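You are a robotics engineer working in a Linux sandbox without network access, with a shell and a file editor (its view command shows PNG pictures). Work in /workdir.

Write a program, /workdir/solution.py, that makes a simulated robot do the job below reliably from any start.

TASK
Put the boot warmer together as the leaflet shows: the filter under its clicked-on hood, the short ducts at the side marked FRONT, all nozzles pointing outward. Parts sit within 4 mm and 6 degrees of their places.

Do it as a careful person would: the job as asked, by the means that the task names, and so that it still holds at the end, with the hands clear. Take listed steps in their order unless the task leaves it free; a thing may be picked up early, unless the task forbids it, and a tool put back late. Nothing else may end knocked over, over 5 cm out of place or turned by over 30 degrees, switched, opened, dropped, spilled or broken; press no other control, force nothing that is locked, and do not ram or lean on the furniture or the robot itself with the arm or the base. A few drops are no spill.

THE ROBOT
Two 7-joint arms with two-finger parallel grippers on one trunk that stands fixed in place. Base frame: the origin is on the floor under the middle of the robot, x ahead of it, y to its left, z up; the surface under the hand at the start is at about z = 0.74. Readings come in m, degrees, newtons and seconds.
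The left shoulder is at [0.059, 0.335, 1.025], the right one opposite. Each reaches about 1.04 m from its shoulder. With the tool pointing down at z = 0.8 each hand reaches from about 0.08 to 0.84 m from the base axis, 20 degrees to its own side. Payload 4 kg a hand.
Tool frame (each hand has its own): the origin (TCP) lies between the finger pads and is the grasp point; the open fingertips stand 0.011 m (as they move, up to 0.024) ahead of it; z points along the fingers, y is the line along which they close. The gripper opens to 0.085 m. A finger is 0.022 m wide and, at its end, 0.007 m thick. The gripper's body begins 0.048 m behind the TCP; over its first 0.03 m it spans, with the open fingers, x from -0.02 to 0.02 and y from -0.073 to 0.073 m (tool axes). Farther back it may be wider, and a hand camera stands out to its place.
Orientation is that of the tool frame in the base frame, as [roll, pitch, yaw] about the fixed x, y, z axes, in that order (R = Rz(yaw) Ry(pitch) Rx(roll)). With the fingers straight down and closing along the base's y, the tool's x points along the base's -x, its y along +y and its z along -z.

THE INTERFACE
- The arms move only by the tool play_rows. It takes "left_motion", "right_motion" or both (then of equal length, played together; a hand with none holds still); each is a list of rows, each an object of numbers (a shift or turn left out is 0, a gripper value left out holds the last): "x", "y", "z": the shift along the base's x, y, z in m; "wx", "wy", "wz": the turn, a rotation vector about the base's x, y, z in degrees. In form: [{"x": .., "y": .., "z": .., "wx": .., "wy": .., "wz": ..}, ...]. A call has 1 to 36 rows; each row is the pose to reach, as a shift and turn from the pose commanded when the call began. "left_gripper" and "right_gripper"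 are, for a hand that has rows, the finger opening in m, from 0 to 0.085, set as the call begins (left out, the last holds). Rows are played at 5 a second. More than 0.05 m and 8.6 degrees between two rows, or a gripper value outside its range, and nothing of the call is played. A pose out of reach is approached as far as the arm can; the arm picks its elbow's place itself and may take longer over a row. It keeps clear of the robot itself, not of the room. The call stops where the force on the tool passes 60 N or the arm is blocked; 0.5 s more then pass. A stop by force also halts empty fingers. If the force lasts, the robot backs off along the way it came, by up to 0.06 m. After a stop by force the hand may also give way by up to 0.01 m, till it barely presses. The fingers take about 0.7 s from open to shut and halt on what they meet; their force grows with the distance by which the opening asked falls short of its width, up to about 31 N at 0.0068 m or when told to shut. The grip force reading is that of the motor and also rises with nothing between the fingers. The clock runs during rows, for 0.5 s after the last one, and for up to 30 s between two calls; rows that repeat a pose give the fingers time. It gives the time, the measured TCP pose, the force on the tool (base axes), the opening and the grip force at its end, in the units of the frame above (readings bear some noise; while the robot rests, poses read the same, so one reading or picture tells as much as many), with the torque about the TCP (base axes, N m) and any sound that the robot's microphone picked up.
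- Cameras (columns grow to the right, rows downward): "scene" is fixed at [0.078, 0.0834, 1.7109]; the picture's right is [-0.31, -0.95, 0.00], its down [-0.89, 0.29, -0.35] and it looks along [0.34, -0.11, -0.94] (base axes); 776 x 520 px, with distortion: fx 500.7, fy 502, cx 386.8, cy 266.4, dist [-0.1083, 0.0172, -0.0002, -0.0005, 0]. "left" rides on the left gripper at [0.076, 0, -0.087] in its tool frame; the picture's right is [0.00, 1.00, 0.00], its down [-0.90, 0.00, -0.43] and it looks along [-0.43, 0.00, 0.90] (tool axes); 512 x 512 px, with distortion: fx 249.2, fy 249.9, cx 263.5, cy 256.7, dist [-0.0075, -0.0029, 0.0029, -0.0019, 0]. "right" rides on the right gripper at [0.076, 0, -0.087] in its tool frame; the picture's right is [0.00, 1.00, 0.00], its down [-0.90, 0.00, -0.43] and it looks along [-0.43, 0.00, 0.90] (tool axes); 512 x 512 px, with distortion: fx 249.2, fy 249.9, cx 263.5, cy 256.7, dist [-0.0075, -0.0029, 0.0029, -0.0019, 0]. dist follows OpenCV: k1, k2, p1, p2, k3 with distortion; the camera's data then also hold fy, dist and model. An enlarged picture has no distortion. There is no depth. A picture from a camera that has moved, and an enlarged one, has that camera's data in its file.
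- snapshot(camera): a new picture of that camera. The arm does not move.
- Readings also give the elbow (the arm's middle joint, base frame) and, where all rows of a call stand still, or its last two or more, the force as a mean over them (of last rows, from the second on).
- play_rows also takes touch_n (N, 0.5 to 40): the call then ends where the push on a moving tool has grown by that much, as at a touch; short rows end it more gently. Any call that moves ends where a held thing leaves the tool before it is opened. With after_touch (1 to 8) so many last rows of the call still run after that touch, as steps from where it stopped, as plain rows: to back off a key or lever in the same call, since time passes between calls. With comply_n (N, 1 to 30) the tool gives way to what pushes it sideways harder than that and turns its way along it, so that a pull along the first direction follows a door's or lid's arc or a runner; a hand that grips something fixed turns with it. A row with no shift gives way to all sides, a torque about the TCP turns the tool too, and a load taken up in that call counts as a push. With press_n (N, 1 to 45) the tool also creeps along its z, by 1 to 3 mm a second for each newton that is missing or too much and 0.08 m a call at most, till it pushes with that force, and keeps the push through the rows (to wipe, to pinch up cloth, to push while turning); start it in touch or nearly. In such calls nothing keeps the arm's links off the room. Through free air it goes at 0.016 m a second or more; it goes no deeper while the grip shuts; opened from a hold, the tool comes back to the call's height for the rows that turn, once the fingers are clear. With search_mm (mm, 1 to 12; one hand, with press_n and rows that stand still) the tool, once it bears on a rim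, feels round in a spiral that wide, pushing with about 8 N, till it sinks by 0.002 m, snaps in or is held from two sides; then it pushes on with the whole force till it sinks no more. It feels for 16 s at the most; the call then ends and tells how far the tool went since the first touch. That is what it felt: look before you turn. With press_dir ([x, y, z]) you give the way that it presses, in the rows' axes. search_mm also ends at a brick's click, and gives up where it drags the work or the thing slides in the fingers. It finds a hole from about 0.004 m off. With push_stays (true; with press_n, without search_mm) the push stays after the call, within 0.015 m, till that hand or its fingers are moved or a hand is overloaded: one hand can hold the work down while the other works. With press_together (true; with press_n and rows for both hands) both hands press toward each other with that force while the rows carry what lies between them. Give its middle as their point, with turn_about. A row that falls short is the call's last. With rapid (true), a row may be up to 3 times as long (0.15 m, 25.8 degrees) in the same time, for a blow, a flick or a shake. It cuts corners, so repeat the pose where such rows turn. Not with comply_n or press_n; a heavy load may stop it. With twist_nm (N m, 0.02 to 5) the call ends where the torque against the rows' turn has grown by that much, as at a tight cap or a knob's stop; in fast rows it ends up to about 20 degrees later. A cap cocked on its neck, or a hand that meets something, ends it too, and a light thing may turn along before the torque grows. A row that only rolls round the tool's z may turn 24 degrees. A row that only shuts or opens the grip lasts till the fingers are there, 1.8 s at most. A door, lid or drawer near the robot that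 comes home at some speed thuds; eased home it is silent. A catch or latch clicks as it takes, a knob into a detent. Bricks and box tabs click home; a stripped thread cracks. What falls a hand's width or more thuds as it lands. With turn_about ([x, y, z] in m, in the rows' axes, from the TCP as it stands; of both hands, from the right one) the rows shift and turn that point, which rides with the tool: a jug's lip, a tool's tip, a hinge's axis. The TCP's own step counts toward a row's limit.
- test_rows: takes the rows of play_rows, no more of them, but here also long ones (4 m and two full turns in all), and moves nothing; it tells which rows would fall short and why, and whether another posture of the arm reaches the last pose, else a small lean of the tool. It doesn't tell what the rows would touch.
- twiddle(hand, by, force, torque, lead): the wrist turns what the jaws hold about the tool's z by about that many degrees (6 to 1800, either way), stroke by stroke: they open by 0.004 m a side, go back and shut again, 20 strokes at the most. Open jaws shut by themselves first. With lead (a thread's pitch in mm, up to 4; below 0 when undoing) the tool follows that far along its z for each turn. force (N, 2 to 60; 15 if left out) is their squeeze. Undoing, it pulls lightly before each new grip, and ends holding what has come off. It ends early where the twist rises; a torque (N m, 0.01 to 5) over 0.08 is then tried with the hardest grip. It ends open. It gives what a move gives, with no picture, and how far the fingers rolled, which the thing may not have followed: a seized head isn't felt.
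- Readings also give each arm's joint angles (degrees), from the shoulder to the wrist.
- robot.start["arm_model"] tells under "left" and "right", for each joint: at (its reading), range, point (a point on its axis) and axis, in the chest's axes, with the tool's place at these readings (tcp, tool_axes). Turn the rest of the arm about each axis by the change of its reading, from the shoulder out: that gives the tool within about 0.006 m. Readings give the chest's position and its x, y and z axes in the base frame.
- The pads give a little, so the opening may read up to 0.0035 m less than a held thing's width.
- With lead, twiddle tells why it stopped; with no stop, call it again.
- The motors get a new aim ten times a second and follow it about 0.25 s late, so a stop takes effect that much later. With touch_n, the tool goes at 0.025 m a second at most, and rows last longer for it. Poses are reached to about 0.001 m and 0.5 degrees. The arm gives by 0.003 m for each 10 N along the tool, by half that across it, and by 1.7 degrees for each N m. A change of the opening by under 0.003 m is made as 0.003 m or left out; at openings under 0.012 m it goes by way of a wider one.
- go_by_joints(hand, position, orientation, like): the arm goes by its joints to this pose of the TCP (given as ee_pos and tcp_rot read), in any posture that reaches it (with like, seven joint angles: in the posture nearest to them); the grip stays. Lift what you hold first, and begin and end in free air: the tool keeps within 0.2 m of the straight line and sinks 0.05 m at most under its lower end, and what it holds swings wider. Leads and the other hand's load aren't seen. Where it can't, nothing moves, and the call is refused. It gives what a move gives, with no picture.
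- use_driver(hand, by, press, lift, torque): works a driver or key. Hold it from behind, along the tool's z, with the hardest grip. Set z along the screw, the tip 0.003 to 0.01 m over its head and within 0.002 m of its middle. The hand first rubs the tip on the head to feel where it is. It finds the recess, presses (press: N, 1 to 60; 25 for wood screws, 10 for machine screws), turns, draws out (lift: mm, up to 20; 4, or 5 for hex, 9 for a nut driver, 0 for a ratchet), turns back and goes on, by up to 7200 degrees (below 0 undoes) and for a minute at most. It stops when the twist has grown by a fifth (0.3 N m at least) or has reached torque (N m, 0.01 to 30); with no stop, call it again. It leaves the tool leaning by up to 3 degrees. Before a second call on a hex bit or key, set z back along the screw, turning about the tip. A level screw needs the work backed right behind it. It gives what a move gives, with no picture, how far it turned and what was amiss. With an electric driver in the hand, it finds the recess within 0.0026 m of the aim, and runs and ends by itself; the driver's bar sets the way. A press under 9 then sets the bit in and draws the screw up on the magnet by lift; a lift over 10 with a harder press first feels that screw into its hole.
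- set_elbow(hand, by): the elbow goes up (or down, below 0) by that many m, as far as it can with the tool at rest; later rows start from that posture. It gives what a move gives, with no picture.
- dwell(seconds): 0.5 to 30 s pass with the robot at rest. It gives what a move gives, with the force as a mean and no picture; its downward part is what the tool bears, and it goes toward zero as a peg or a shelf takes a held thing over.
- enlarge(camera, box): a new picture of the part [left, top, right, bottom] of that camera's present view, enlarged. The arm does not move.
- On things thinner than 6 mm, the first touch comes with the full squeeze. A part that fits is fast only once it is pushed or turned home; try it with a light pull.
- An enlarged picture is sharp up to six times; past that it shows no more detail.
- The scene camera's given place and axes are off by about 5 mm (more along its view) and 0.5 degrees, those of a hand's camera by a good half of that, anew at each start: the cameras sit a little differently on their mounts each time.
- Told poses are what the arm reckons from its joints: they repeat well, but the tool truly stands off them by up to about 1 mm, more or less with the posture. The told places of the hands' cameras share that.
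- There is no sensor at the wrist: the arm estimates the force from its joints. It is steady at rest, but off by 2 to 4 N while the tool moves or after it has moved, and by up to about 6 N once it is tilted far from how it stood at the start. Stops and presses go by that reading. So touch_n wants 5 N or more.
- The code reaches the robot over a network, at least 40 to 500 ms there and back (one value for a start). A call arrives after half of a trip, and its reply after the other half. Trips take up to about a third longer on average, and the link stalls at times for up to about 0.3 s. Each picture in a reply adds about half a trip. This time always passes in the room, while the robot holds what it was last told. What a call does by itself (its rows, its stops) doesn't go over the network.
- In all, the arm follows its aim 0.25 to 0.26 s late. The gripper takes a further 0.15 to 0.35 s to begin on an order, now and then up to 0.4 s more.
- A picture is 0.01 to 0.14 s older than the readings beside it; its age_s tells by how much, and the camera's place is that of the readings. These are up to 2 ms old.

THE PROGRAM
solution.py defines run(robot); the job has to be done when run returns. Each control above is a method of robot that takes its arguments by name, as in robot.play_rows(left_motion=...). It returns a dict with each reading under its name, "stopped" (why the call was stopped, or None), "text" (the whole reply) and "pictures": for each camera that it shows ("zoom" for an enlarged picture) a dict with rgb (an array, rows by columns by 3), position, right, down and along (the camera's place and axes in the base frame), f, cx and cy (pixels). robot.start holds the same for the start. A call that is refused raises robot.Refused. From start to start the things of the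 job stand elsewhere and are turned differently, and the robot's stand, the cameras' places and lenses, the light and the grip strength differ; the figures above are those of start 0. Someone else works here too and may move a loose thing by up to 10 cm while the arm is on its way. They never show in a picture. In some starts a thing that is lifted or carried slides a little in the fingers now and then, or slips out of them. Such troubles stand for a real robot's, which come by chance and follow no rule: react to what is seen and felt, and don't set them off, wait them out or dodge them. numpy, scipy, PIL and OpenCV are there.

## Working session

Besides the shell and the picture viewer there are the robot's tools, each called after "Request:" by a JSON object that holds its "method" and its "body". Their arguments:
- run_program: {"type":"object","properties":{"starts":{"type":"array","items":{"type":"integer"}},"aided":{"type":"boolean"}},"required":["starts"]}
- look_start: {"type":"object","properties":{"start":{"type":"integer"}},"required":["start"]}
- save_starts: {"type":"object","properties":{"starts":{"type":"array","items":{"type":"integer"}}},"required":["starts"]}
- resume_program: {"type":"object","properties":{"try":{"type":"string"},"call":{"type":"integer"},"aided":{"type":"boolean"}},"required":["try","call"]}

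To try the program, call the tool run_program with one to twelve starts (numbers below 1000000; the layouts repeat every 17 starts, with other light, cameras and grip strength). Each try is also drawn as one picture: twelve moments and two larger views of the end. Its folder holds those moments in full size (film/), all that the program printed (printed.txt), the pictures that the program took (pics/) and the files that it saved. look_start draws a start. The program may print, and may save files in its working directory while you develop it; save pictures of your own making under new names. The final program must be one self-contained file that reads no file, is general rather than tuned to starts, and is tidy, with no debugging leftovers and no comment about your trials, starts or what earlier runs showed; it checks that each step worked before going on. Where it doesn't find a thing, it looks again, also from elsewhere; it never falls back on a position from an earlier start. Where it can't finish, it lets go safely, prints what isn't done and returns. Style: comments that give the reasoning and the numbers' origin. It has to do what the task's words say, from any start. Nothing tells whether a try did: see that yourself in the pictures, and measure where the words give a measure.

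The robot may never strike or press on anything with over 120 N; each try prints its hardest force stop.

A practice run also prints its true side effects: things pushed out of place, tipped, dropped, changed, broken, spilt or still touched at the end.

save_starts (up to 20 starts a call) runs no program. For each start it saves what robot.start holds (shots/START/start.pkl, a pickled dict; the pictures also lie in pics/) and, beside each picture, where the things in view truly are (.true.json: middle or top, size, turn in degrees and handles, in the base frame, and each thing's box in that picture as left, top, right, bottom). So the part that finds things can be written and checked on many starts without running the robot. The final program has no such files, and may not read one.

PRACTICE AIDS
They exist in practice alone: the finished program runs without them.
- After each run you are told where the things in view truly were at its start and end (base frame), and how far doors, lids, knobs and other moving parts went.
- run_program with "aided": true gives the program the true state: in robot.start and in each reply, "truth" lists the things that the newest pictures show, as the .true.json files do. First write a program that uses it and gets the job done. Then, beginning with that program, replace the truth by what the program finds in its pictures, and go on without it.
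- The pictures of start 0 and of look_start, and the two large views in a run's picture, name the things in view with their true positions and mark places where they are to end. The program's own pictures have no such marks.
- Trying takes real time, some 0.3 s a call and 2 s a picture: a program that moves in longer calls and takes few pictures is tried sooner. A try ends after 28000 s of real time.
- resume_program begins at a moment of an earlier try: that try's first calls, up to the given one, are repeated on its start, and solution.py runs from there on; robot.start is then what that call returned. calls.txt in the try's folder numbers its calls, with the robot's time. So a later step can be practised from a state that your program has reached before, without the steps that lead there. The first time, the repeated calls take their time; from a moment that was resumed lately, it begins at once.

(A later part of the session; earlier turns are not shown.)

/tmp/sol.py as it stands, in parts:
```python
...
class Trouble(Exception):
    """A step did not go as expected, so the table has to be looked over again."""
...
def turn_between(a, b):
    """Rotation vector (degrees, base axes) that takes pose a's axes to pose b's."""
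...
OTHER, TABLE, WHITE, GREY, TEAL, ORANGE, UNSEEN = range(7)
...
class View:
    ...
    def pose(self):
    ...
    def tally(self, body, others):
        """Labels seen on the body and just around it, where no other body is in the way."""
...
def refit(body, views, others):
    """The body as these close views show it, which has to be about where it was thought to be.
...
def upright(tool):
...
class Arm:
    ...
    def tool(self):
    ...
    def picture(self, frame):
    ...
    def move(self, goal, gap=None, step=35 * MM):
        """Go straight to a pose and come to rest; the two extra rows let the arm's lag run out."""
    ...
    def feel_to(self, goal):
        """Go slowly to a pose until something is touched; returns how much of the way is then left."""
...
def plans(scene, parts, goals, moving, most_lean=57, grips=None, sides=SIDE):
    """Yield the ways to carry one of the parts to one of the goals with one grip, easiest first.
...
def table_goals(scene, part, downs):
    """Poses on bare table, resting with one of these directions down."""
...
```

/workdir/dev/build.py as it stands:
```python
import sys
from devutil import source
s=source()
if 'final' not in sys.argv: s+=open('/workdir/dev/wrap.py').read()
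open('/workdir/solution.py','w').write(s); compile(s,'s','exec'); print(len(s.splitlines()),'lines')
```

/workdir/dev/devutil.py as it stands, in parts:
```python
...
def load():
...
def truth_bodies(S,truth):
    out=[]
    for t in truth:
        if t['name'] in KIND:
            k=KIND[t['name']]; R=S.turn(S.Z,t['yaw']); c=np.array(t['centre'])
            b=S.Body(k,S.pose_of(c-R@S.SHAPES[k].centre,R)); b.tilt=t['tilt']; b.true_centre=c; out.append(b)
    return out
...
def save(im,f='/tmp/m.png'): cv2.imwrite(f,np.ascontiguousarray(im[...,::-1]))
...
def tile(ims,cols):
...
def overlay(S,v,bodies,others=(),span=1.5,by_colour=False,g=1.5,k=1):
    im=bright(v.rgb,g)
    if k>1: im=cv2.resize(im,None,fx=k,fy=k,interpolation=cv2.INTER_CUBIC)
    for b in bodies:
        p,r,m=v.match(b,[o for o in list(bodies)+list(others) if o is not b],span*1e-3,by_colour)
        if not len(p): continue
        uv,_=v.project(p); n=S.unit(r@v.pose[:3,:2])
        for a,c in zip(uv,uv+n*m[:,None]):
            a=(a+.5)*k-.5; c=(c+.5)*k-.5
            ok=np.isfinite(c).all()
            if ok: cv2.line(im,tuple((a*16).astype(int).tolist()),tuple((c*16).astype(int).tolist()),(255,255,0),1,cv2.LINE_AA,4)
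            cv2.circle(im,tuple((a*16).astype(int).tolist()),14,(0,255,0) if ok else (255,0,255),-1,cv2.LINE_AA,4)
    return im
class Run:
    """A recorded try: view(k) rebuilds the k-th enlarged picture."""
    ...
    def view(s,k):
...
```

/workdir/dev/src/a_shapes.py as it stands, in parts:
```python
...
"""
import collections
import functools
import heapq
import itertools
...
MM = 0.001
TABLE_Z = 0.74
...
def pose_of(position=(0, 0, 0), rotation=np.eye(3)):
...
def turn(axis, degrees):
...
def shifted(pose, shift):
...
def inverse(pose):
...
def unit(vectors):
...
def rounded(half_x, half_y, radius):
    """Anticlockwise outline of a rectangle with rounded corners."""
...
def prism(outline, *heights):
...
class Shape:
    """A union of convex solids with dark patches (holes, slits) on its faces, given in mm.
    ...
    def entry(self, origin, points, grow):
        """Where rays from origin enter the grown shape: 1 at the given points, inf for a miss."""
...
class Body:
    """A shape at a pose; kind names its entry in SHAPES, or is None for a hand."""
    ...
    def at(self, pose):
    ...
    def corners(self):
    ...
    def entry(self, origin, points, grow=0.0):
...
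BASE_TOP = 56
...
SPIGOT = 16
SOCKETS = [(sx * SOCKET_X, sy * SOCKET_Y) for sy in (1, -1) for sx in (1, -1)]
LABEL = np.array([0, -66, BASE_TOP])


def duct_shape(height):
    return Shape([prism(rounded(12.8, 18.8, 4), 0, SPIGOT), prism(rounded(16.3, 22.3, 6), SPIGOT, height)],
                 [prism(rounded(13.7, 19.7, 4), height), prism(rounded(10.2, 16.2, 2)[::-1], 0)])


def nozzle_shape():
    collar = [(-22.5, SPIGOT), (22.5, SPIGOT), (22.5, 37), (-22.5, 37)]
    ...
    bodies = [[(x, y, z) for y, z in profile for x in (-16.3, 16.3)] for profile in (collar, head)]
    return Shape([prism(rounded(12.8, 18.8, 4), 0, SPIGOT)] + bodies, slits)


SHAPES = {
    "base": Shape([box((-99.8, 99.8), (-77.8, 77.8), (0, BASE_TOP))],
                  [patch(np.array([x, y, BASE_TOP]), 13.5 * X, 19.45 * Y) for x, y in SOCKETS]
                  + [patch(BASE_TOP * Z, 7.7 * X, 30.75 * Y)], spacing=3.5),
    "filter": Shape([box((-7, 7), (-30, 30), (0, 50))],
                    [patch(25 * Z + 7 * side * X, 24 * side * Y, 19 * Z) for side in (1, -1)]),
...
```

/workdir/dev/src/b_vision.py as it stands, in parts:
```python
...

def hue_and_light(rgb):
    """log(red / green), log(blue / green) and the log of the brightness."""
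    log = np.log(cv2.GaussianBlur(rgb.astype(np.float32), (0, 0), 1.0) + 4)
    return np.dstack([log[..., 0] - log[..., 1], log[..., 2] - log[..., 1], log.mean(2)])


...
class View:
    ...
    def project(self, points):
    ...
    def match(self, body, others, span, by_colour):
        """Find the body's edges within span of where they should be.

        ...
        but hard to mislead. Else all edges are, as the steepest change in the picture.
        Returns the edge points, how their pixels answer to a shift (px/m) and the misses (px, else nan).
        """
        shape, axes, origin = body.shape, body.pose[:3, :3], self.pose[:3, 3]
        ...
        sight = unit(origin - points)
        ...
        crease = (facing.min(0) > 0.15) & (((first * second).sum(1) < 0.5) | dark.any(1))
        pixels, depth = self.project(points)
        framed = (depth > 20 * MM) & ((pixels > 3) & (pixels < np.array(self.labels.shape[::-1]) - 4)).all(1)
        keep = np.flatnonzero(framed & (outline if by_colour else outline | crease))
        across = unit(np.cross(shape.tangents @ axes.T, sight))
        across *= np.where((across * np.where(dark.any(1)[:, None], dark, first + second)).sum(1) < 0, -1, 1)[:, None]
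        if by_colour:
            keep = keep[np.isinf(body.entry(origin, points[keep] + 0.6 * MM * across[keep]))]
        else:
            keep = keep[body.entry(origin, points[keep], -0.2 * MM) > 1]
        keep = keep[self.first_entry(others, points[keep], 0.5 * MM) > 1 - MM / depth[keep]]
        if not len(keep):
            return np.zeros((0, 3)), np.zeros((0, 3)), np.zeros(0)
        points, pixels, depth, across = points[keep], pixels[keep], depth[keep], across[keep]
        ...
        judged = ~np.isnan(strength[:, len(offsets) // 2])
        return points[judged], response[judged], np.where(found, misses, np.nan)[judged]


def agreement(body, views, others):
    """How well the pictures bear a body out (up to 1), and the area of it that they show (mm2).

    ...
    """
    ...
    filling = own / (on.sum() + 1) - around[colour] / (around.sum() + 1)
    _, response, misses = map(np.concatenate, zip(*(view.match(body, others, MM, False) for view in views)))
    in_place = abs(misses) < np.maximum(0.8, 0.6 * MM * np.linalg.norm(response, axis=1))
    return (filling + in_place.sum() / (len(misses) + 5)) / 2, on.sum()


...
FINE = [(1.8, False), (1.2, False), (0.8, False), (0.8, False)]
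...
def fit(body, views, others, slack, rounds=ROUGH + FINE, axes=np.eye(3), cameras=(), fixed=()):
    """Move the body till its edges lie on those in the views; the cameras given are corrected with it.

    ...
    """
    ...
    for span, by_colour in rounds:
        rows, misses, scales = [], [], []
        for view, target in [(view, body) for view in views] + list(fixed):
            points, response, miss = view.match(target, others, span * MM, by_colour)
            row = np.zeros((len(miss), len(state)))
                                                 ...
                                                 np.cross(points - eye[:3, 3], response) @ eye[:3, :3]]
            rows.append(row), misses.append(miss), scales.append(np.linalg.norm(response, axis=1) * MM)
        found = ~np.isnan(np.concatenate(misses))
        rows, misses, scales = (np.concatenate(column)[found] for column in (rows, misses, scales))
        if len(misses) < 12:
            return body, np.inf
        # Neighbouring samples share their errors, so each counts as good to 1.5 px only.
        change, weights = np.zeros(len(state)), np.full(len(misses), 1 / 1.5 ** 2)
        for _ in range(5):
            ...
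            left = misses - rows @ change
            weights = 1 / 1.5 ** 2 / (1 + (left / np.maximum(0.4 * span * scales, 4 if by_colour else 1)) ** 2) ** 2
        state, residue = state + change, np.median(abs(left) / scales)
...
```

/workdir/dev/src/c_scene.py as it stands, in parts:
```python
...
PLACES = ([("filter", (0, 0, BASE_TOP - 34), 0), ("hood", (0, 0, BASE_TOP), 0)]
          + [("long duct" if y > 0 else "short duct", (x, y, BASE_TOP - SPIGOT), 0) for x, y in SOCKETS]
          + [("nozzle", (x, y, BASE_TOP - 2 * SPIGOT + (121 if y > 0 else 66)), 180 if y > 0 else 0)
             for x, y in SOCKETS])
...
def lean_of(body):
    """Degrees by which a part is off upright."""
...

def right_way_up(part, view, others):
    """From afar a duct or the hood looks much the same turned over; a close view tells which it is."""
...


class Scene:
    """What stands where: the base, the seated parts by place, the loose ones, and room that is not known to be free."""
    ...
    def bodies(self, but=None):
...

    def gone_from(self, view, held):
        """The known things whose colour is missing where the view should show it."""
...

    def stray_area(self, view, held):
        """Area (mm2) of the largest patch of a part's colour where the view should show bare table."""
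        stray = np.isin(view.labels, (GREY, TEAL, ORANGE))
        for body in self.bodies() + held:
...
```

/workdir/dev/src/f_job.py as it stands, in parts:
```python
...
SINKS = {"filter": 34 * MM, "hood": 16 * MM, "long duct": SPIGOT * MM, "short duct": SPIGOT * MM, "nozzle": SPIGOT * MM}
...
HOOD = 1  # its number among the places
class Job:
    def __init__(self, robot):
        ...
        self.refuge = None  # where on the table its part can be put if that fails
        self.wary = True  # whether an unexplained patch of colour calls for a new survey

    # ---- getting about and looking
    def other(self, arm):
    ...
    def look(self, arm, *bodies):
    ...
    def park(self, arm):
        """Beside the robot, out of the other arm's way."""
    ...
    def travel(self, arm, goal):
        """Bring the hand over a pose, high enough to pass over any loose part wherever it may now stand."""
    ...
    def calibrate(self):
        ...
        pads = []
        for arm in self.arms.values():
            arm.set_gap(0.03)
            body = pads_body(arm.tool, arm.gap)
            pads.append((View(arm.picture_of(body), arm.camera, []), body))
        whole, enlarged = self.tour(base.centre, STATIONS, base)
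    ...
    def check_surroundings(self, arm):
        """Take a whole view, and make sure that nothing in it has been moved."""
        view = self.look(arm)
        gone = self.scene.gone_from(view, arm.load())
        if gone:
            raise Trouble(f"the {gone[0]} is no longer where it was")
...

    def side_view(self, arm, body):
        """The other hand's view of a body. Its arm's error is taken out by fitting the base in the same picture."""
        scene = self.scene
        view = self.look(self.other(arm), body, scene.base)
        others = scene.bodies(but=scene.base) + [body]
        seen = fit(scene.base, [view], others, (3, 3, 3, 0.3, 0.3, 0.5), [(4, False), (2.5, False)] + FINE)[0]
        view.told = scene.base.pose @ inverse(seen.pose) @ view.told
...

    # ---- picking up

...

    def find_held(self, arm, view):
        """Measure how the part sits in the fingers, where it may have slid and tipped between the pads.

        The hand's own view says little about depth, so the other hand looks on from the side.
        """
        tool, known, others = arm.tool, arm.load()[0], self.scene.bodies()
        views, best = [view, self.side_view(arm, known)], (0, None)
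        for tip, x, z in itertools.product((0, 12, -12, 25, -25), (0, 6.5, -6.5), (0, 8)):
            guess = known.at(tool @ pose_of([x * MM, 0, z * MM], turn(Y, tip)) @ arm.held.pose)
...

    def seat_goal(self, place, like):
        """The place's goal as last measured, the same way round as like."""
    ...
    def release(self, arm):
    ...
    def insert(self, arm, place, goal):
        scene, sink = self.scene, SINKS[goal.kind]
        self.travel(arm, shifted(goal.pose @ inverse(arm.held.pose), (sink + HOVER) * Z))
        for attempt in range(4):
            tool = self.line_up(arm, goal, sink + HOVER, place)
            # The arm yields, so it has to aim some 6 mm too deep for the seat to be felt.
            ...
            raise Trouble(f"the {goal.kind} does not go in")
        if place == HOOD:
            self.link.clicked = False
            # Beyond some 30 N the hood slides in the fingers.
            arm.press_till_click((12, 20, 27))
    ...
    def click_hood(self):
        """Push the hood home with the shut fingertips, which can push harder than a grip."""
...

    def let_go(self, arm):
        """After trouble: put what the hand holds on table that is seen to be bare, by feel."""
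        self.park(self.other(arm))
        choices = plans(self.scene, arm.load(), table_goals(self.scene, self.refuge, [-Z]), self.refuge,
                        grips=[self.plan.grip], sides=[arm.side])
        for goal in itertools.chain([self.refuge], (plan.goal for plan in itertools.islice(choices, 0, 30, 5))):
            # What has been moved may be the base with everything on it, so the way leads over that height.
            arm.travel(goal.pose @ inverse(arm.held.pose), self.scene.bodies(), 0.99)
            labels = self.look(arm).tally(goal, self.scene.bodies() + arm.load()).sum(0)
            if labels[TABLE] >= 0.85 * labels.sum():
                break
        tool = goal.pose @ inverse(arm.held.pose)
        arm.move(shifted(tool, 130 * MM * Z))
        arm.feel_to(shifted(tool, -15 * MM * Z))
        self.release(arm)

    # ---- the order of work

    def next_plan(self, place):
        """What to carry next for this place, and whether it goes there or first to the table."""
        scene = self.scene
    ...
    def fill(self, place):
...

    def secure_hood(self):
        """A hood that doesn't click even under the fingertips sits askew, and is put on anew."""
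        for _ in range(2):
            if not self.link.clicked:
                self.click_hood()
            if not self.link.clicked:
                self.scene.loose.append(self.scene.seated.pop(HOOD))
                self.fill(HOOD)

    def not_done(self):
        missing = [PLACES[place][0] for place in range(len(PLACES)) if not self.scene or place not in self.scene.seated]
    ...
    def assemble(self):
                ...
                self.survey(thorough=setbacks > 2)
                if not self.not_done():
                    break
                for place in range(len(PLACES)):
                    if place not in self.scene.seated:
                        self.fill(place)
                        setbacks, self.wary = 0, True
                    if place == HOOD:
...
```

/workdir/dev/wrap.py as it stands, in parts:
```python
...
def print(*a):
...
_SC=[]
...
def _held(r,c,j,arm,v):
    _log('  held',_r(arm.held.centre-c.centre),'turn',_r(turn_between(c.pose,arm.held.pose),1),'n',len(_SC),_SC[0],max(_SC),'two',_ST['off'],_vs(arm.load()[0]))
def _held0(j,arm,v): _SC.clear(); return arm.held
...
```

View /tmp/m.png

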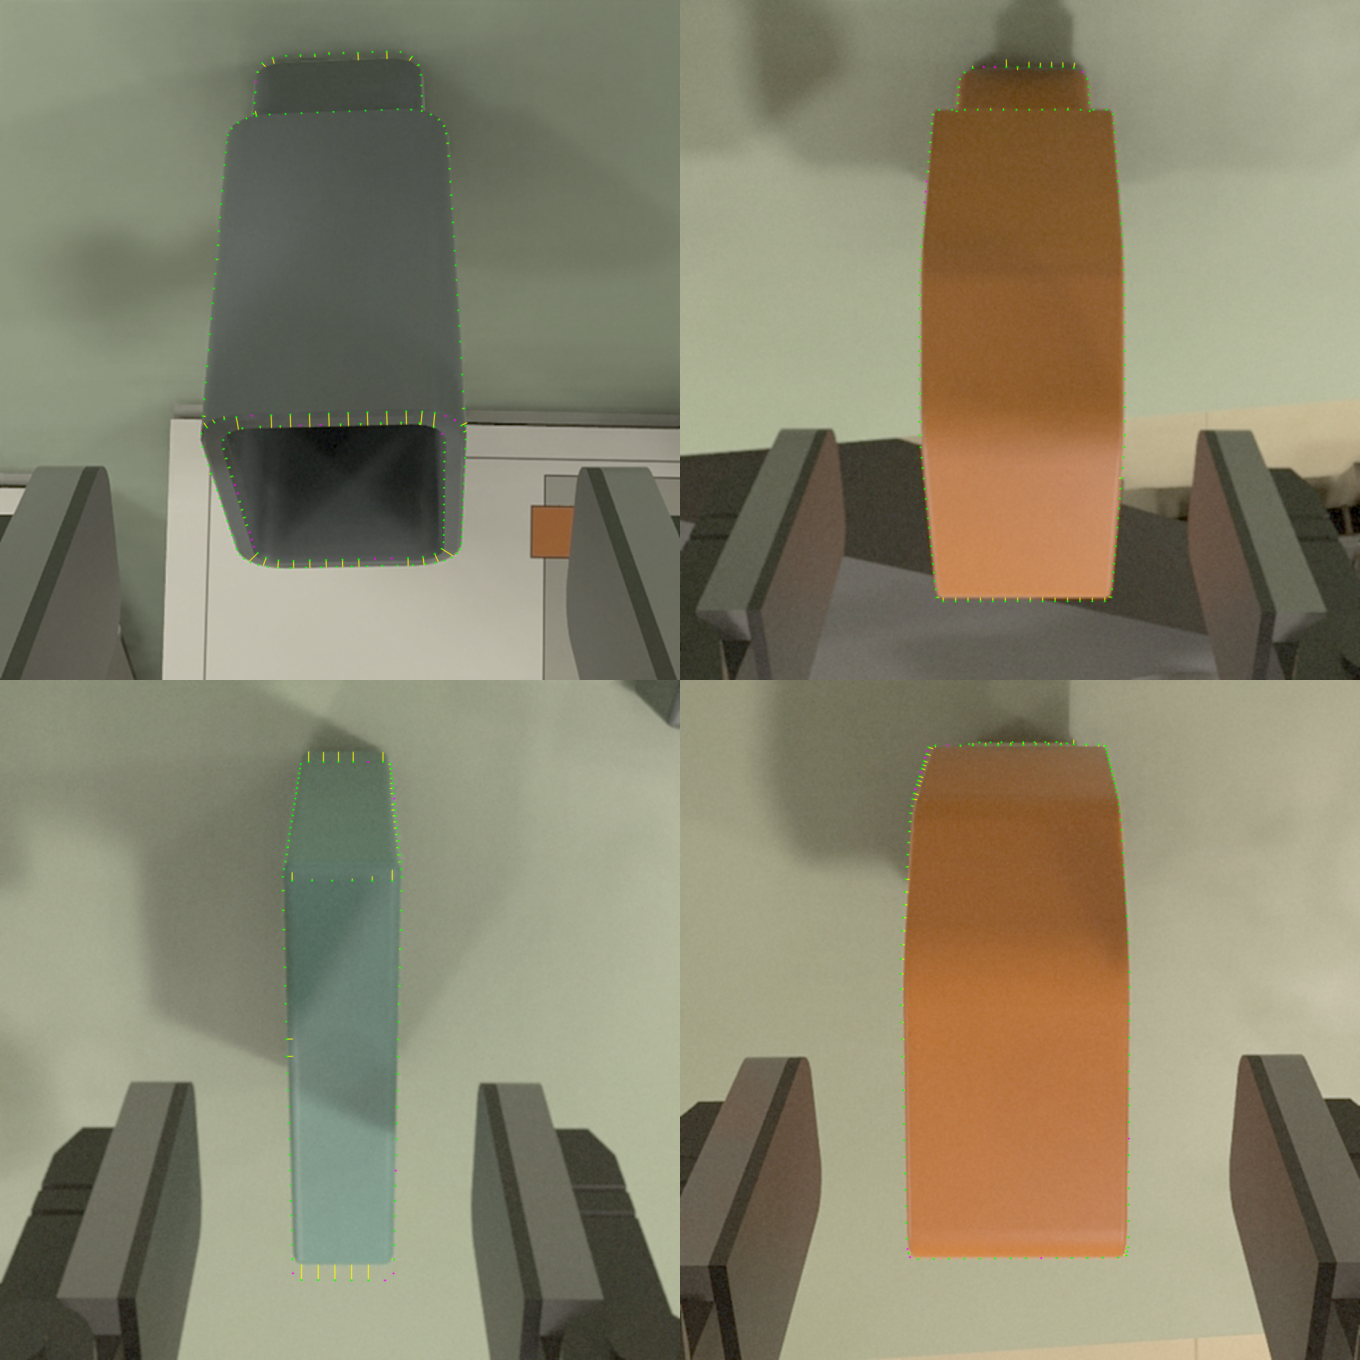

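```bash
cd /workdir/dev; cp -r src src_v2; python3 - <<'E'
import re
p='src/b_vision.py'; s=open(p).read()
s=s.replace('''        Returns the edge points, how their pixels answer to a shift (px/m) and the misses (px, else nan).
''','''        Returns the edge points, how their pixels answer to a shift (px/m), the misses (px, else nan) and weights.
''')
s=s.replace('''        pixels, depth = self.project(points)
        framed = (depth > 20 * MM) & ((pixels > 3) & (pixels < np.array(self.labels.shape[::-1]) - 4)).all(1)
        keep = np.flatnonzero(framed & (outline if by_colour else outline | crease))
        across = unit(np.cross(shape.tangents @ axes.T, sight))
        across *= np.where((across * np.where(dark.any(1)[:, None], dark, first + second)).sum(1) < 0, -1, 1)[:, None]
''','''        across = unit(np.cross(shape.tangents @ axes.T, sight))
        across *= np.where((across * np.where(dark.any(1)[:, None], dark, first + second)).sum(1) < 0, -1, 1)[:, None]
        # The real edges are rounded, so an outline lies a little inside the model's sharp corner.
        inset = EDGE_RADIUS * outline * ((across * (first + second)).sum(1) / (1 + (first * second).sum(1)) - 1)
        pixels, depth = self.project(points - inset[:, None] * across)
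        framed = (depth > 20 * MM) & ((pixels > 3) & (pixels < np.array(self.labels.shape[::-1]) - 4)).all(1)
        keep = np.flatnonzero(framed & (outline if by_colour else outline | crease))
''')
s=s.replace("return np.zeros((0, 3)), np.zeros((0, 3)), np.zeros(0)","return np.zeros((0, 3)), np.zeros((0, 3)), np.zeros(0), np.zeros(0)")
s=s.replace('''        return points[judged], response[judged], np.where(found, misses, np.nan)[judged]
''','''        # A rounded edge between two faces of one colour shows only as a band of shading or a highlight.
        trust = np.where(outline | dark.any(1), 1, CREASE)[keep]
        return points[judged], response[judged], np.where(found, misses, np.nan)[judged], trust[judged]
''')
s=s.replace('''    _, response, misses = map(''','''    _, response, misses, trust = map(''')
s=s.replace("in_place.sum() / (len(misses) + 5)","in_place @ trust / (trust.sum() + 5)")
s=s.replace('''        rows, misses, scales = [], [], []
''','''        matches = []
''')
s=s.replace("points, response, miss = view.match(target","points, response, miss, trust = view.match(target")
s=s.replace('''            rows.append(row), misses.append(miss), scales.append(np.linalg.norm(response, axis=1) * MM)
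        found = ~np.isnan(np.concatenate(misses))
        rows, misses, scales = (np.concatenate(column)[found] for column in (rows, misses, scales))
''','''            scale = np.linalg.norm(response, axis=1) * MM
            matches.append([column[~np.isnan(miss)] for column in (row, miss, scale, trust)])
        rows, misses, scales, trust = map(np.concatenate, zip(*matches))
''')
s=s.replace("np.zeros(len(state)), np.full(len(misses), 1 / 1.5 ** 2)","np.zeros(len(state)), trust / 1.5 ** 2")
s=s.replace("weights = 1 / 1.5 ** 2 / (1 +","weights = trust / 1.5 ** 2 / (1 +")
s=s.replace('''

def hue_and_light''','''EDGE_RADIUS = 1.2 * MM
CREASE = 0.2


def hue_and_light''',1)
open(p,'w').write(s)
p='src/a_shapes.py'; s=open(p).read()
s=s.replace('''def duct_shape(height):
    return Shape([prism(rounded(12.8, 18.8, 4), 0, SPIGOT), prism(''','''def spigot_solid(c=1.5):
    return prism(rounded(12.8 - c, 18.8 - c, 4 - c), 0) + prism(rounded(12.8, 18.8, 4), c, SPIGOT)


def duct_shape(height):
    return Shape([spigot_solid(), prism(''')
s=s.replace("Shape([prism(rounded(12.8, 18.8, 4), 0, SPIGOT)] + bodies","Shape([spigot_solid()] + bodies")
s=s.replace("(-77.8, 77.8), (0, BASE_TOP))","(-77.8, 77.8), (4, BASE_TOP))")
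open(p,'w').write(s)
s=open('devutil.py').read()
s=s.replace("p,r,m=v.match(b,","p,r,m,_=v.match(b,").replace("c-R@S.SHAPES[k].centre","c-R@(S.SHAPES[k].centre if k!='base' else [0,0,.028])")
open('devutil.py','w').write(s)
E
cat > t12.py <<'E'
# pick close views: refit from perturbed truth
from devutil import *
import sys,re
S=load()
D=[]
for name in sorted(os.path.basename(x) for x in glob.glob('/workdir/runs/011*')):
    R=Run(S,name)
    for l in open(R.dir+'/log.txt'):
        m=re.match(r'\[ *[\d.]+ c\d+ p(\d+)\]   refit (filter|hood|long duct|short duct|nozzle)',l)
        if m:
            v=R.view(int(m[1])); tip=v.tool[:3,3]+.04*v.tool[:3,2]
            b=min([b for b in v.bodies if b.kind==m[2]] or [None],key=lambda b:b and np.linalg.norm(b.centre-tip))
            T=[t for t in truth_bodies(S,v.truth) if t.kind==m[2]]
            if b is None or not T or np.linalg.norm(b.centre-tip)>.12: continue
            t=min(T,key=lambda t:np.linalg.norm(t.centre-b.centre))
            if t.tilt<2: D.append((v,b,t,[o for o in v.bodies if o is not b]))
def bench(tag):
    rng=np.random.default_rng(0); out={}
    for v,b,t,o in D:
        t=S.Body(t.kind,t.pose); E=[];A=[]
        for _ in range(3):
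            g=t.at(S.shifted(t.pose,[*rng.normal(0,.0015,2),0])); f=S.refit(g,[v],o)
            ax=S.upright(v.tool)[:3,:3]; E.append(((f.centre-t.centre)@ax)[:2]*1e3); A.append(S.agreement(f,[v],o)[0])
        out.setdefault(t.kind,[]).append([*np.mean(E,0),np.ptp(E,axis=0).max(),np.mean(A)])
    print(tag,' | '.join(f"{k[:3]} x{np.mean(a,0)[0]:+.2f}±{np.std(a,0)[0]:.2f} sp{np.mean(a,0)[2]:.2f} a{np.mean(a,0)[3]:.2f}" for k,a in out.items()),flush=True)
print(len(D))
for r,c in ((0,1),(0,.2),(1.2,.2),(1.2,.05),(2,.2)):
    S.EDGE_RADIUS=r*1e-3; S.CREASE=c; bench((r,c))
E
OMP_NUM_THREADS=1 python3 t12.py
```

```text
44
(0, 1) fil x-0.82±0.74 sp0.24 a0.88 | hoo x-0.51±0.61 sp0.02 a0.90 | lon x-0.56±0.43 sp0.03 a0.93 | sho x+0.04±0.64 sp0.01 a0.94 | noz x+0.73±0.58 sp0.09 a0.90
(0, 0.2) fil x-1.29±1.10 sp0.31 a0.89 | hoo x-0.53±0.62 sp0.03 a0.91 | lon x-0.57±0.41 sp0.02 a0.93 | sho x+0.00±0.61 sp0.02 a0.94 | noz x+0.73±0.58 sp0.09 a0.90
(1.2, 0.2) fil x-0.10±0.36 sp0.04 a0.92 | hoo x-0.37±0.60 sp0.01 a0.92 | lon x-0.79±0.45 sp0.05 a0.91 | sho x-0.13±0.57 sp0.03 a0.93 | noz x+0.81±0.57 sp0.03 a0.94
(1.2, 0.05) fil x-0.12±0.35 sp0.06 a0.92 | hoo x-0.37±0.60 sp0.01 a0.93 | lon x-0.79±0.44 sp0.04 a0.91 | sho x-0.14±0.58 sp0.03 a0.93 | noz x+0.81±0.57 sp0.03 a0.94
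(2, 0.2) fil x-0.27±0.49 sp0.05 a0.93 | hoo x-0.34±0.66 sp0.02 a0.91 | lon x-0.69±0.48 sp0.12 a0.88 | sho x-0.11±0.58 sp0.06 a0.89 | noz x+0.92±0.59 sp0.02 a0.94
```

```bash
cd /workdir/dev; python3 - <<'E'
p='src/b_vision.py'; s=open(p).read()
s=s.replace("EDGE_RADIUS = 1.2 * MM\nCREASE = 0.2\n","# How much the things' edges are rounded, as seen in close pictures.\nEDGE_RADIUS = 1.2 * MM\n").replace("1, CREASE)","1, 0.2)")
open(p,'w').write(s)
p='src/a_shapes.py'; s=open(p).read()
s=s.replace('''def spigot_solid(c=1.5):
    return prism(rounded(12.8 - c, 18.8 - c, 4 - c), 0) + prism(rounded(12.8, 18.8, 4), c, SPIGOT)


''','').replace("spigot_solid()","SPIGOT_SOLID")
s=s.replace('''LABEL = np.array([0, -66, BASE_TOP])
''','''LABEL = np.array([0, -66, BASE_TOP])
SPIGOT_SOLID = prism(rounded(11.8, 17.8, 3), 0) + prism(rounded(12.8, 18.8, 4), 1, SPIGOT)
''')
open(p,'w').write(s)
p='src/c_scene.py'; s=open(p).read()
s=s.replace('''def right_way_up(''','''def held_fit(known, tool, own, side, others):
    """A held part as it now sits, given where it sat; None if the two views don't show it.

    Between the pads it can slide down and tip. The hand's own view says little about the first,
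    and the other hand's view is off by a millimetre or two, so the height alone is taken from that.
    """
    axes, best = upright(tool)[:3, :3], (0.55, None)
    for tips in ([0], [8, -8], [16, -16, 26, -26]):
        for tip, slide in itertools.product(tips, (0, 6, 12, 18, -6)):
            tipped = tool @ pose_of(rotation=turn(Y, tip)) @ inverse(tool) @ known.pose
            seen = fit(known.at(shifted(tipped, -slide * MM * Z)), [side], others, (1.5, 1.5, 3, 1, 1 + abs(tip) / 4, 1),
                       [(3, False)] + FINE, axes)[0]
            rise = (seen.centre - known.at(tipped).centre)[2]
            if tip or abs(rise) > 3 * MM:
                guess, slack = known.at(shifted(tipped, rise * Z)), (2.5, 1.5, 0.5, 0.7, 4, 0.7)
            else:
                guess, slack = known, (1.5, 1.5, 0.05, 0.5, 0.5, 0.5)
            body = fit(guess, [own], others, slack, [(2.5, False)] + FINE, axes)[0]
            # The scores waver by some 0.05, and a change has to show more clearly than that.
            score = (agreement(body, [own], others)[0] + agreement(seen, [side], others)[0]) / 2
            score -= 0.04 * (guess is not known) + 0.06 * bool(tip)
            best = max(best, (score, body), key=lambda entry: entry[0])
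        if best[0] > 0.72:
            break
    return best[1]


def right_way_up(''')
s=s.replace('''def right_way_up(''','''def aligned(view, base, others):
    """The view, moved so that the base is where it is known to be; this takes out the error of the arm."""
    fits = [fit(base, [view], others, (3, 3, 3, 0.3, 0.3, 0.5), rounds + FINE)[0]
            for rounds in ([(3, False)], [(8, False), (5, False), (3, False)])]
    seen = max(fits, key=lambda fitted: agreement(fitted, [view], others)[0])
    view.told = base.pose @ inverse(seen.pose) @ view.told
    return view


def right_way_up(''')
open(p,'w').write(s)
E
cat > t13.py <<'E'
# held fits on recorded pairs, from the nominal grip
from devutil import *
import sys,time
S=load()
SC=[]; ag=S.agreement
def agr(*a):
    r=ag(*a); SC.append(r[0]); return r
S.agreement=agr
for name in sys.argv[1:]:
    R=Run(S,name); print(name); nominal=None; lastk=-9
    for k,i in R.info.items():
        if not i['loads'] or i['held'] or not i['bodies']: continue
        v=R.view(k-1)
        if k-lastk>3: nominal=R.info[k-1]['held']
        lastk=k
        known=S.Body(nominal[0],v.tool@nominal[1])
        T=[t for t in truth_bodies(S,v.truth) if t.kind==known.kind]; t=min(T,key=lambda t:np.linalg.norm(t.true_centre-known.centre))
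        t0=time.time(); side=S.aligned(R.view(k),v.bodies[0],v.bodies[1:]+[known]); sb=max(SC[-2:]); SC.clear()
        b=S.held_fit(known,v.tool,v,side,v.bodies); sc=np.reshape(SC,(-1,2))
        f=lambda x:np.round((x.centre-t.true_centre)@S.upright(v.tool)[:3,:3]*1e3,1)
        j=sc.sum(1).argmax()
        odd=b is None or len(sc)>5 or abs(f(b)).max()>1.8 or abs(S.lean_of(b)-t.tilt)>1.6 or abs(f(known)).max()>3
        if odd: print(k,known.kind[:5],int(np.degrees(np.arcsin(-v.tool[2,0]))),f'base {sb:.2f} known',f(known),sc[0].round(2),'best',j,sc[j].round(2),'n',len(sc),b and f(b),b and f"lean {S.lean_of(b):.1f}/{t.tilt}",f'{time.time()-t0:.1f}s')
        else: print('ok',sc[0].round(2),end=' ')
E
OMP_NUM_THREADS=1 python3 t13.py 011_start26 011_start17 > /tmp/a.txt & OMP_NUM_THREADS=1 python3 t13.py 011_start19 011_start22 > /tmp/b.txt; wait; cat /tmp/a.txt /tmp/b.txt | sed 's/  */ /g;s/0\././g'
```

```text
011_start26
ok [.94 .91] ok [.94 .92] ok [.97 .91] ok [.95 .84] ok [.86 .9 ] ok [.91 .87] 53 long -20 base .44 known [ .1 -.4 -.4] [.87 .41] best 14 [.97 .63] n 35 [-9.7 -. -7. ] lean 1.1/0 1.2s
56 long -19 base .40 known [.3 .5 .3] [.85 .36] best 14 [.96 .66] n 35 [-9.3 .4 -7.8] lean 1.6/1 1.2s
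63 short 0 base .41 known [ .5 .5 -.6] [.88 .51] best 0 [.88 .51] n 35 [ .1 .2 -.7] lean .8/1 1.2s
ok [.93 .58] ok [.94 .66] ok [.93 .58] 88 short -40 base .88 known [ 1.3 -.2 .6] [.96 .84] best 0 [.96 .84] n 5 [2.4 . .5] lean 1.5/0 .2s
91 short -39 base .91 known [1.2 .2 .2] [.95 .86] best 0 [.95 .86] n 5 [ 2.3 -.2 . ] lean .8/1 .2s
94 short -38 base .87 known [ 1.2 -.3 .2] [.96 .88] best 0 [.96 .88] n 5 [ 2.2 -.8 .1] lean .3/1 .2s
ok [.92 .9 ] ok [.89 .93] 011_start17
ok [.93 .94] ok [.94 .95] ok [.96 .93] ok [.87 .76] ok [.89 .75] ok [.92 .83] ok [.9 .77] ok [.9 .85] ok [.91 .93] 66 short 0 base .77 known [ .2 -.1 -9. ] [.69 .47] best 1 [.94 .77] n 5 [ .5 -.6 -1.2] lean 1.8/2 .2s
73 short 9 base .88 known [-1. -.6 -9.5] [.7 .52] best 2 [.89 .79] n 5 [-.2 -.4 -.4] lean .6/1 .2s
ok [.88 .85] ok [.88 .8 ] ok [.93 .91] ok [.94 .93] 011_start19
ok [.93 .94] ok [.9 .92] ok [.95 .91] ok [.96 .94] ok [.89 .8 ] ok [.91 .77] ok [.9 .93] ok [.93 .89] ok [.79 .68] ok [.95 .79] ok [.81 .87] ok [.94 .88] ok [.91 .85] ok [.89 .84] ok [.95 .9 ] 104 nozzl 0 base .88 known [-1.7 -1. .7] [.83 .89] best 0 [.83 .89] n 5 [-.5 -1.1 .8] lean 2.1/0 .2s
011_start22
ok [.93 .9 ] ok [.88 .86] ok [.92 .88] 32 filte 3 base .77 known [-3.2 .1 .1] [.87 .86] best 0 [.87 .86] n 5 [-2.2 .6 .1] lean 3.0/2 .2s
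ok [.97 .92] ok [.97 .9 ] ok [.97 .83] ok [.96 .8 ] ok [.76 .89] ok [.89 .87] ok [.83 .76] ok [.83 .74] ok [.87 .67] ok [.93 .68] ok [.87 .8 ] ok [.94 .71] ok [.89 .86] ok [.66 .79] ok [.72 .84] ok [.91 .81] ok [.95 .8 ] ok [.88 .91] 
```

```bash
cd /workdir/dev; cat > t8.py <<'E'
from devutil import *
import sys
S=load()
ims=[]
name=sys.argv[1]; R=Run(S,name)
for k in map(int,sys.argv[2:]):
    v=R.view(k); loads=[S.Body(*b) for b in R.info[k]['loads']]; o=v.bodies[1:]+loads
    ims.append(cv2.resize(overlay(S,v,v.bodies[:1],o,span=6),(640,640)))
    for sl in ((3,3,3,.3,.3,.5),(6,6,6,.1,.1,.2)):
      for rounds in ([(3,False)],[(8,False),(5,False),(3,False)],[(12,False),(8,False),(5,False),(3,False)]):
        s=S.fit(v.bodies[0],[v],o,sl,rounds+S.FINE)[0]; print(k,np.round((s.centre-v.bodies[0].centre)@v.pose[:3,:3]*1e3,1),np.round(S.turn_between(v.bodies[0].pose,s.pose),2),round(S.agreement(s,[v],o)[0],2))
    S.aligned(v,v.bodies[0],o)
    ims.append(cv2.resize(overlay(S,v,loads+v.bodies[:1],v.bodies[1:],span=2.5),(640,640)))
save(tile(ims,2))
E
OMP_NUM_THREADS=1 python3 t8.py 011_start26 53
```

```text
53 [-1.6 -3.1  8.1] [-0.16  0.15  0.01] 0.43
53 [-1.6 -3.1  8.1] [-0.17  0.14  0.01] 0.43
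53 [-1.6 -3.1  8. ] [-0.16  0.13  0.01] 0.43
53 [-1.7 -3.3  8.9] [-0.03  0.02 -0.02] 0.42
53 [-1.7 -3.4  9. ] [-0.02  0.02 -0.03] 0.42
53 [-1.7 -3.4  9. ] [-0.02  0.02 -0.03] 0.42
```

View /tmp/m.png

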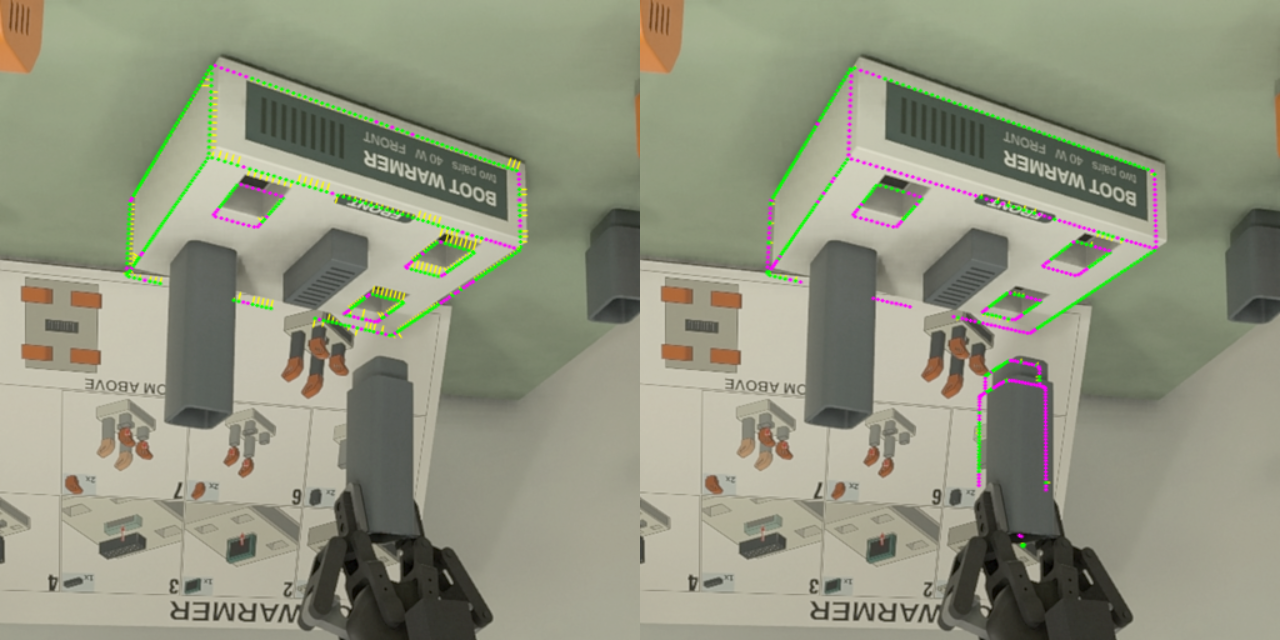

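```bash
cd /workdir/dev; python3 - <<'E'
p='src/c_scene.py'; s=open(p).read()
a=s.index("def aligned("); b=s.index("def right_way_up(")
s=s[:a]+'''def aligned(view, base, others):
    """A view from afar, moved so that the base is where it is known to be. Its arm's error comes to 6 mm there."""
    starts = [shifted(base.pose, view.pose[:3, :2] @ shift) for shift in itertools.product((0, 4 * MM, -4 * MM), repeat=2)]
    fits = [fit(base.at(start), [view], others, (3, 3, 3, 0.3, 0.3, 0.5), [(3, False)] + FINE)[0] for start in starts]
    seen = max(fits, key=lambda fitted: agreement(fitted, [view], others)[0])
    view.told = base.pose @ inverse(seen.pose) @ view.told
    return view


'''+s[b:]
open(p,'w').write(s)
p='src/f_job.py'; s=open(p).read()
a=s.index("    def side_view("); b=s.index("    # ---- picking up")
s=s[:a]+'''    def side_view(self, arm, body):
        """The other hand's view of a body, with the base in the same picture."""
        base = self.scene.base
        return aligned(self.look(self.other(arm), body, base), base, self.scene.bodies(but=base) + [body])

'''+s[b:]
a=s.index("    def find_held("); b=s.index("    def seat_goal(")
s=s[:a]+'''    def find_held(self, arm, view):
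        known = arm.load()[0]
        body = held_fit(known, arm.tool, view, self.side_view(arm, known), self.scene.bodies())
        if body is None:
            raise Trouble(f"cannot see how the {known.kind} sits in the fingers")
        arm.held = known.at(inverse(arm.tool) @ body.pose)

'''+s[b:]
open(p,'w').write(s)
E
sed -i 's/sb=max(SC\[-2:\])/sb=max(SC[-9:])/; s/else: print(.ok.,sc\[0\].round(2),end=. .)/else: print(f"ok{sb:.2f}",end=" ")/' t13.py
OMP_NUM_THREADS=1 python3 t13.py 011_start26 011_start17 > /tmp/a.txt & OMP_NUM_THREADS=1 python3 t13.py 011_start19 011_start22 > /tmp/b.txt; wait; cat /tmp/a.txt /tmp/b.txt | sed 's/  */ /g;s/0\././g'
```

```text
011_start26
ok.82 ok.84 ok.73 ok.76 ok.75 ok.76 ok.76 ok.72 ok.78 ok.78 ok.79 ok.77 88 short -40 base .89 known [ 1.3 -.2 .6] [.96 .87] best 0 [.96 .87] n 5 [2.4 . .5] lean 1.5/0 .4s
91 short -39 base .91 known [1.2 .2 .2] [.95 .8 ] best 0 [.95 .8 ] n 5 [ 2.3 -.2 . ] lean .8/1 .4s
94 short -38 base .92 known [ 1.2 -.3 .2] [.96 .83] best 0 [.96 .83] n 5 [ 2.2 -.8 .1] lean .3/1 .4s
ok.70 ok.78 011_start17
ok.76 ok.74 ok.75 ok.85 ok.88 ok.90 ok.88 ok.78 ok.85 66 short 0 base .77 known [ .2 -.1 -9. ] [.69 .47] best 1 [.94 .77] n 5 [ .5 -.6 -1.2] lean 1.8/2 .5s
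73 short 9 base .89 known [-1. -.6 -9.5] [.7 .49] best 2 [.9 .79] n 5 [-.2 -.5 -.4] lean .6/1 .5s
ok.91 ok.92 ok.83 ok.90 011_start19
ok.92 ok.89 ok.85 ok.86 ok.95 ok.94 ok.87 ok.86 ok.89 ok.86 ok.91 ok.91 ok.91 ok.94 ok.91 104 nozzl 0 base .88 known [-1.7 -1. .7] [.83 .89] best 0 [.83 .89] n 5 [-.5 -1.1 .8] lean 2.1/0 .3s
011_start22
ok.77 ok.80 ok.78 32 filte 3 base .79 known [-3.2 .1 .1] [.87 .84] best 0 [.87 .84] n 5 [-2.2 .6 .1] lean 3.0/2 .4s
ok.75 ok.77 ok.76 ok.78 ok.81 ok.78 ok.77 ok.76 ok.79 ok.76 ok.78 ok.77 ok.77 94 short 29 base .94 known [-.2 . 1.3] [.66 .77] best 10 [.83 .67] n 35 [-1.8 -.4 1.3] lean .7/0 1.6s
ok.95 ok.82 ok.81 ok.78 
```

```bash
cd /workdir/dev; python3 - <<'E'
p='src/c_scene.py'; s=open(p).read()
a=s.index("    def gone_from("); b=s.index("    def stray_area(")
s=s[:a]+'''    def misses_a_part(self, view, held):
        """Whether the view shows mostly table where it should show a loose part."""
        tallies = [view.tally(part, self.bodies(but=part) + held)[0] for part in self.loose]
        return any(on.sum() > 800 and on[TABLE] > 0.6 * on.sum() for on in tallies)

'''+s[b:]
s=s.replace('''largest patch of a part's colour where''','''largest patch of a thing's colour where''').replace("stray = np.isin(view.labels, (GREY, TEAL, ORANGE))","stray = np.isin(view.labels, (WHITE, GREY, TEAL, ORANGE))")
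open(p,'w').write(s)
p='src/f_job.py'; s=open(p).read()
a=s.index("        gone = self.scene.gone_from"); b=s.index("    def side_view(")
s=s[:a]+'''        # 600 mm2 is a third of the smallest part's top view.
        if self.wary and (self.scene.misses_a_part(view, arm.load()) or self.scene.stray_area(view, arm.load()) > 600):
            self.alarms += 1
            raise Trouble("something seems to have been moved")
        return view

'''+s[b:]
s=s.replace("if self.wary and (self","if self.alarms < 2 and (self")
s=s.replace("        self.wary = True  # whether an unexplained patch of colour calls for a new survey\n","        self.alarms = 0  # surveys called for by the surroundings since a part was last seated\n        self.hood_tries = 0\n")
s=s.replace("setbacks, self.wary = 0, True","setbacks = self.alarms = 0")
s=s.replace('''        """Take a whole view, and make sure that nothing in it has been moved."""''','''        """Take a whole view, and make sure that nothing in it has been moved.

        A patch that two fresh surveys have not explained is glare or shade, and does not hold the work up.
        """''')
s=s.replace('''        if place == HOOD:
            self.link.clicked = False
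            # Beyond''','''        if place == HOOD and not self.link.clicked:
            # Beyond''')
s=s.replace('''        scene, sink = self.scene, SINKS[goal.kind]
''','''        scene, sink = self.scene, SINKS[goal.kind]
        if place == HOOD:
            self.link.clicked = False
''')
a=s.index("    def let_go("); b=s.index("    # ---- the order of work")
s=s[:a]+'''    def let_go(self, arm):
        """After trouble: put what the hand holds on table that is seen to be bare, by feel."""
        choices = plans(self.scene, arm.load(), table_goals(self.scene, self.refuge, [-Z]), self.refuge,
                        grips=[self.plan.grip], sides=[arm.side])
        with contextlib.suppress(Trouble):
            self.park(self.other(arm))
        for goal in itertools.chain([self.refuge], (plan.goal for plan in itertools.islice(choices, 0, 30, 5))):
            with contextlib.suppress(Trouble):
                # What has been moved may be the base with everything on it, so the way leads over that height.
                arm.travel(goal.pose @ inverse(arm.held.pose), self.scene.bodies(), 0.99)
                labels = self.look(arm).tally(goal, self.scene.bodies() + arm.load()).sum(0)
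                if labels[TABLE] >= 0.85 * labels.sum():
                    arm.move(shifted(goal.pose @ inverse(arm.held.pose), 130 * MM * Z))
                    break
            if not arm.held:
                return
        arm.feel_to(shifted(arm.tool, (TABLE_Z - 15 * MM - arm.load()[0].corners[:, 2].min()) * Z))
        self.release(arm)

'''+s[b:]
a=s.index("    def secure_hood("); b=s.index("    def not_done(")
s=s[:a]+'''    def secure_hood(self):
        """A hood that doesn't click even under the fingertips sits askew, and is put on anew, twice at most."""
        while not self.link.clicked and self.hood_tries < 3:
            self.click_hood()
            self.hood_tries += 1
            if not self.link.clicked and self.hood_tries < 3:
                self.scene.loose.append(self.scene.seated.pop(HOOD))
                self.fill(HOOD)

'''+s[b:]
s=s.replace('''                if not self.not_done():
                    break
''','''                if len(self.scene.seated) == len(PLACES) and (self.link.clicked or self.hood_tries == 3):
                    break
''')
s=s.replace('''        for arm in self.arms.values():
            self.park(arm)
        print(''','''        for arm in self.arms.values():
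            with contextlib.suppress(Trouble):
                self.park(arm)
        print(''')
open(p,'w').write(s)
p='src/a_shapes.py'; s=open(p).read()
s=s.replace("import collections\n","import collections\nimport contextlib\n")
open(p,'w').write(s)
s=open('wrap.py').read()
s=s.replace("""'n',len(_SC),_SC[0],max(_SC),'two',_ST['off'],_vs""","""'n',(len(_SC)-9)//2,max(_SC[:9]),_SC[9:11],_vs""")
open('wrap.py','w').write(s)
E
cat > t14.py <<'E'
# stray area with WHITE on whole views (scene rebuilt from first survey)
from devutil import *
import sys
S=load()
for name in sys.argv[1:]:
    R=Run(S,name); ks=[k for k in (7,9,11,13,15,17)]
    views=[R.view(k) for k in ks]; last=R.view(19)
    for v in views: v.camera.error=[i['error'] for k,i in R.info.items() if k>18 and i['side']==v.side][0]
    sc=S.Scene(views,last.bodies[0],[]); out=[]
    for k,i in R.info.items():
        if k>18 and i['bodies'] and R.pics[k-1][1]['box']==[0,0,512,512] and i['tool'][2,3]<1.09:
            v=R.view(k); sc.base=v.bodies[0]; sc.seated={}; sc.loose=v.bodies[1+len(i['seated']):]; sc.seated=dict(zip(i['seated'],v.bodies[1:]))
            h=[v.held] if v.held else []
            a=int(sc.stray_area(v,h)); m=sc.misses_a_part(v,h)
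            if a>100 or m: out.append((k,a,m))
    print(name,out)
E
OMP_NUM_THREADS=1 python3 t14.py 011_start26 011_start17 > /tmp/a.txt & OMP_NUM_THREADS=1 python3 t14.py 011_start19 011_start22 > /tmp/b.txt; wait; cat /tmp/a.txt /tmp/b.txt
```

```text
011_start26 [(19, 162, False), (21, 246, False), (24, 340, False), (31, 293, False), (39, 1025, False), (41, 352, False), (44, 2036, False), (49, 374, False), (51, 2046, False), (54, 1867, False), (59, 218, False), (74, 249, False), (84, 538, False), (86, 1961, False), (89, 2023, False), (92, 2097, False), (97, 4205, False), (99, 142, False), (106, 2268, False), (113, 227, False), (123, 248, False), (133, 241, False), (151, 202, False), (169, 213, False), (187, 229, False), (205, 201, False)]
011_start17 [(19, 483, False), (21, 202, False), (24, 207, False), (27, 206, False), (34, 206, False), (37, 200, False), (42, 233, False), (44, 1065, False), (47, 292, False), (52, 293, False), (62, 644, False), (64, 414, False), (71, 535, False), (78, 1046, False), (85, 248, False), (92, 275, False)]
011_start19 [(21, 393, False), (24, 544, False), (29, 398, False), (31, 2014, False), (34, 1102, False), (39, 199, False), (41, 1893, False), (44, 2025, False), (59, 1145, False), (81, 2136, False), (88, 2514, False), (93, 377, False), (95, 144, False), (100, 124, False), (102, 2342, False)]
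011_start22 [(21, 791, False), (24, 826, False), (27, 900, False), (30, 884, False), (37, 2668, False), (40, 2813, False), (45, 911, False), (55, 12565, False), (57, 549, False), (60, 333, False), (65, 241, False), (67, 417, False), (70, 325, False), (73, 687, False), (76, 359, False), (79, 612, False), (82, 117, False), (85, 436, False), (90, 2505, False), (92, 165, False), (101, 364, False), (104, 367, False), (109, 2729, False), (111, 1401, False)]
```

```bash
cd /workdir/dev; sed -i "s/stray = np.isin(view.labels, (WHITE, GREY, TEAL, ORANGE))/stray = np.isin(view.labels, (GREY, TEAL, ORANGE))/; s/largest patch of a thing's colour/largest patch of a part's colour/" src/c_scene.py; python3 build.py; cat > sumlog.sh <<'E'
#!/bin/bash
# summary of a run number
for d in /workdir/runs/$1_*; do echo "== $(basename $d) $(grep -c PLAN $d/log.txt) plans, $(grep -c search_mm $d/log.txt) searches, $(grep -c '  held' $d/log.txt) looks, $(grep -c REFUSED $d/log.txt) refused; $(tail -1 $d/log.txt)"; grep "PRINT\|Traceback\|Error" $d/log.txt | grep -v "is put together" | cut -c1-150 | head -${2:-8}; done
E
chmod +x sumlog.sh
```

```text
1692 lines
```

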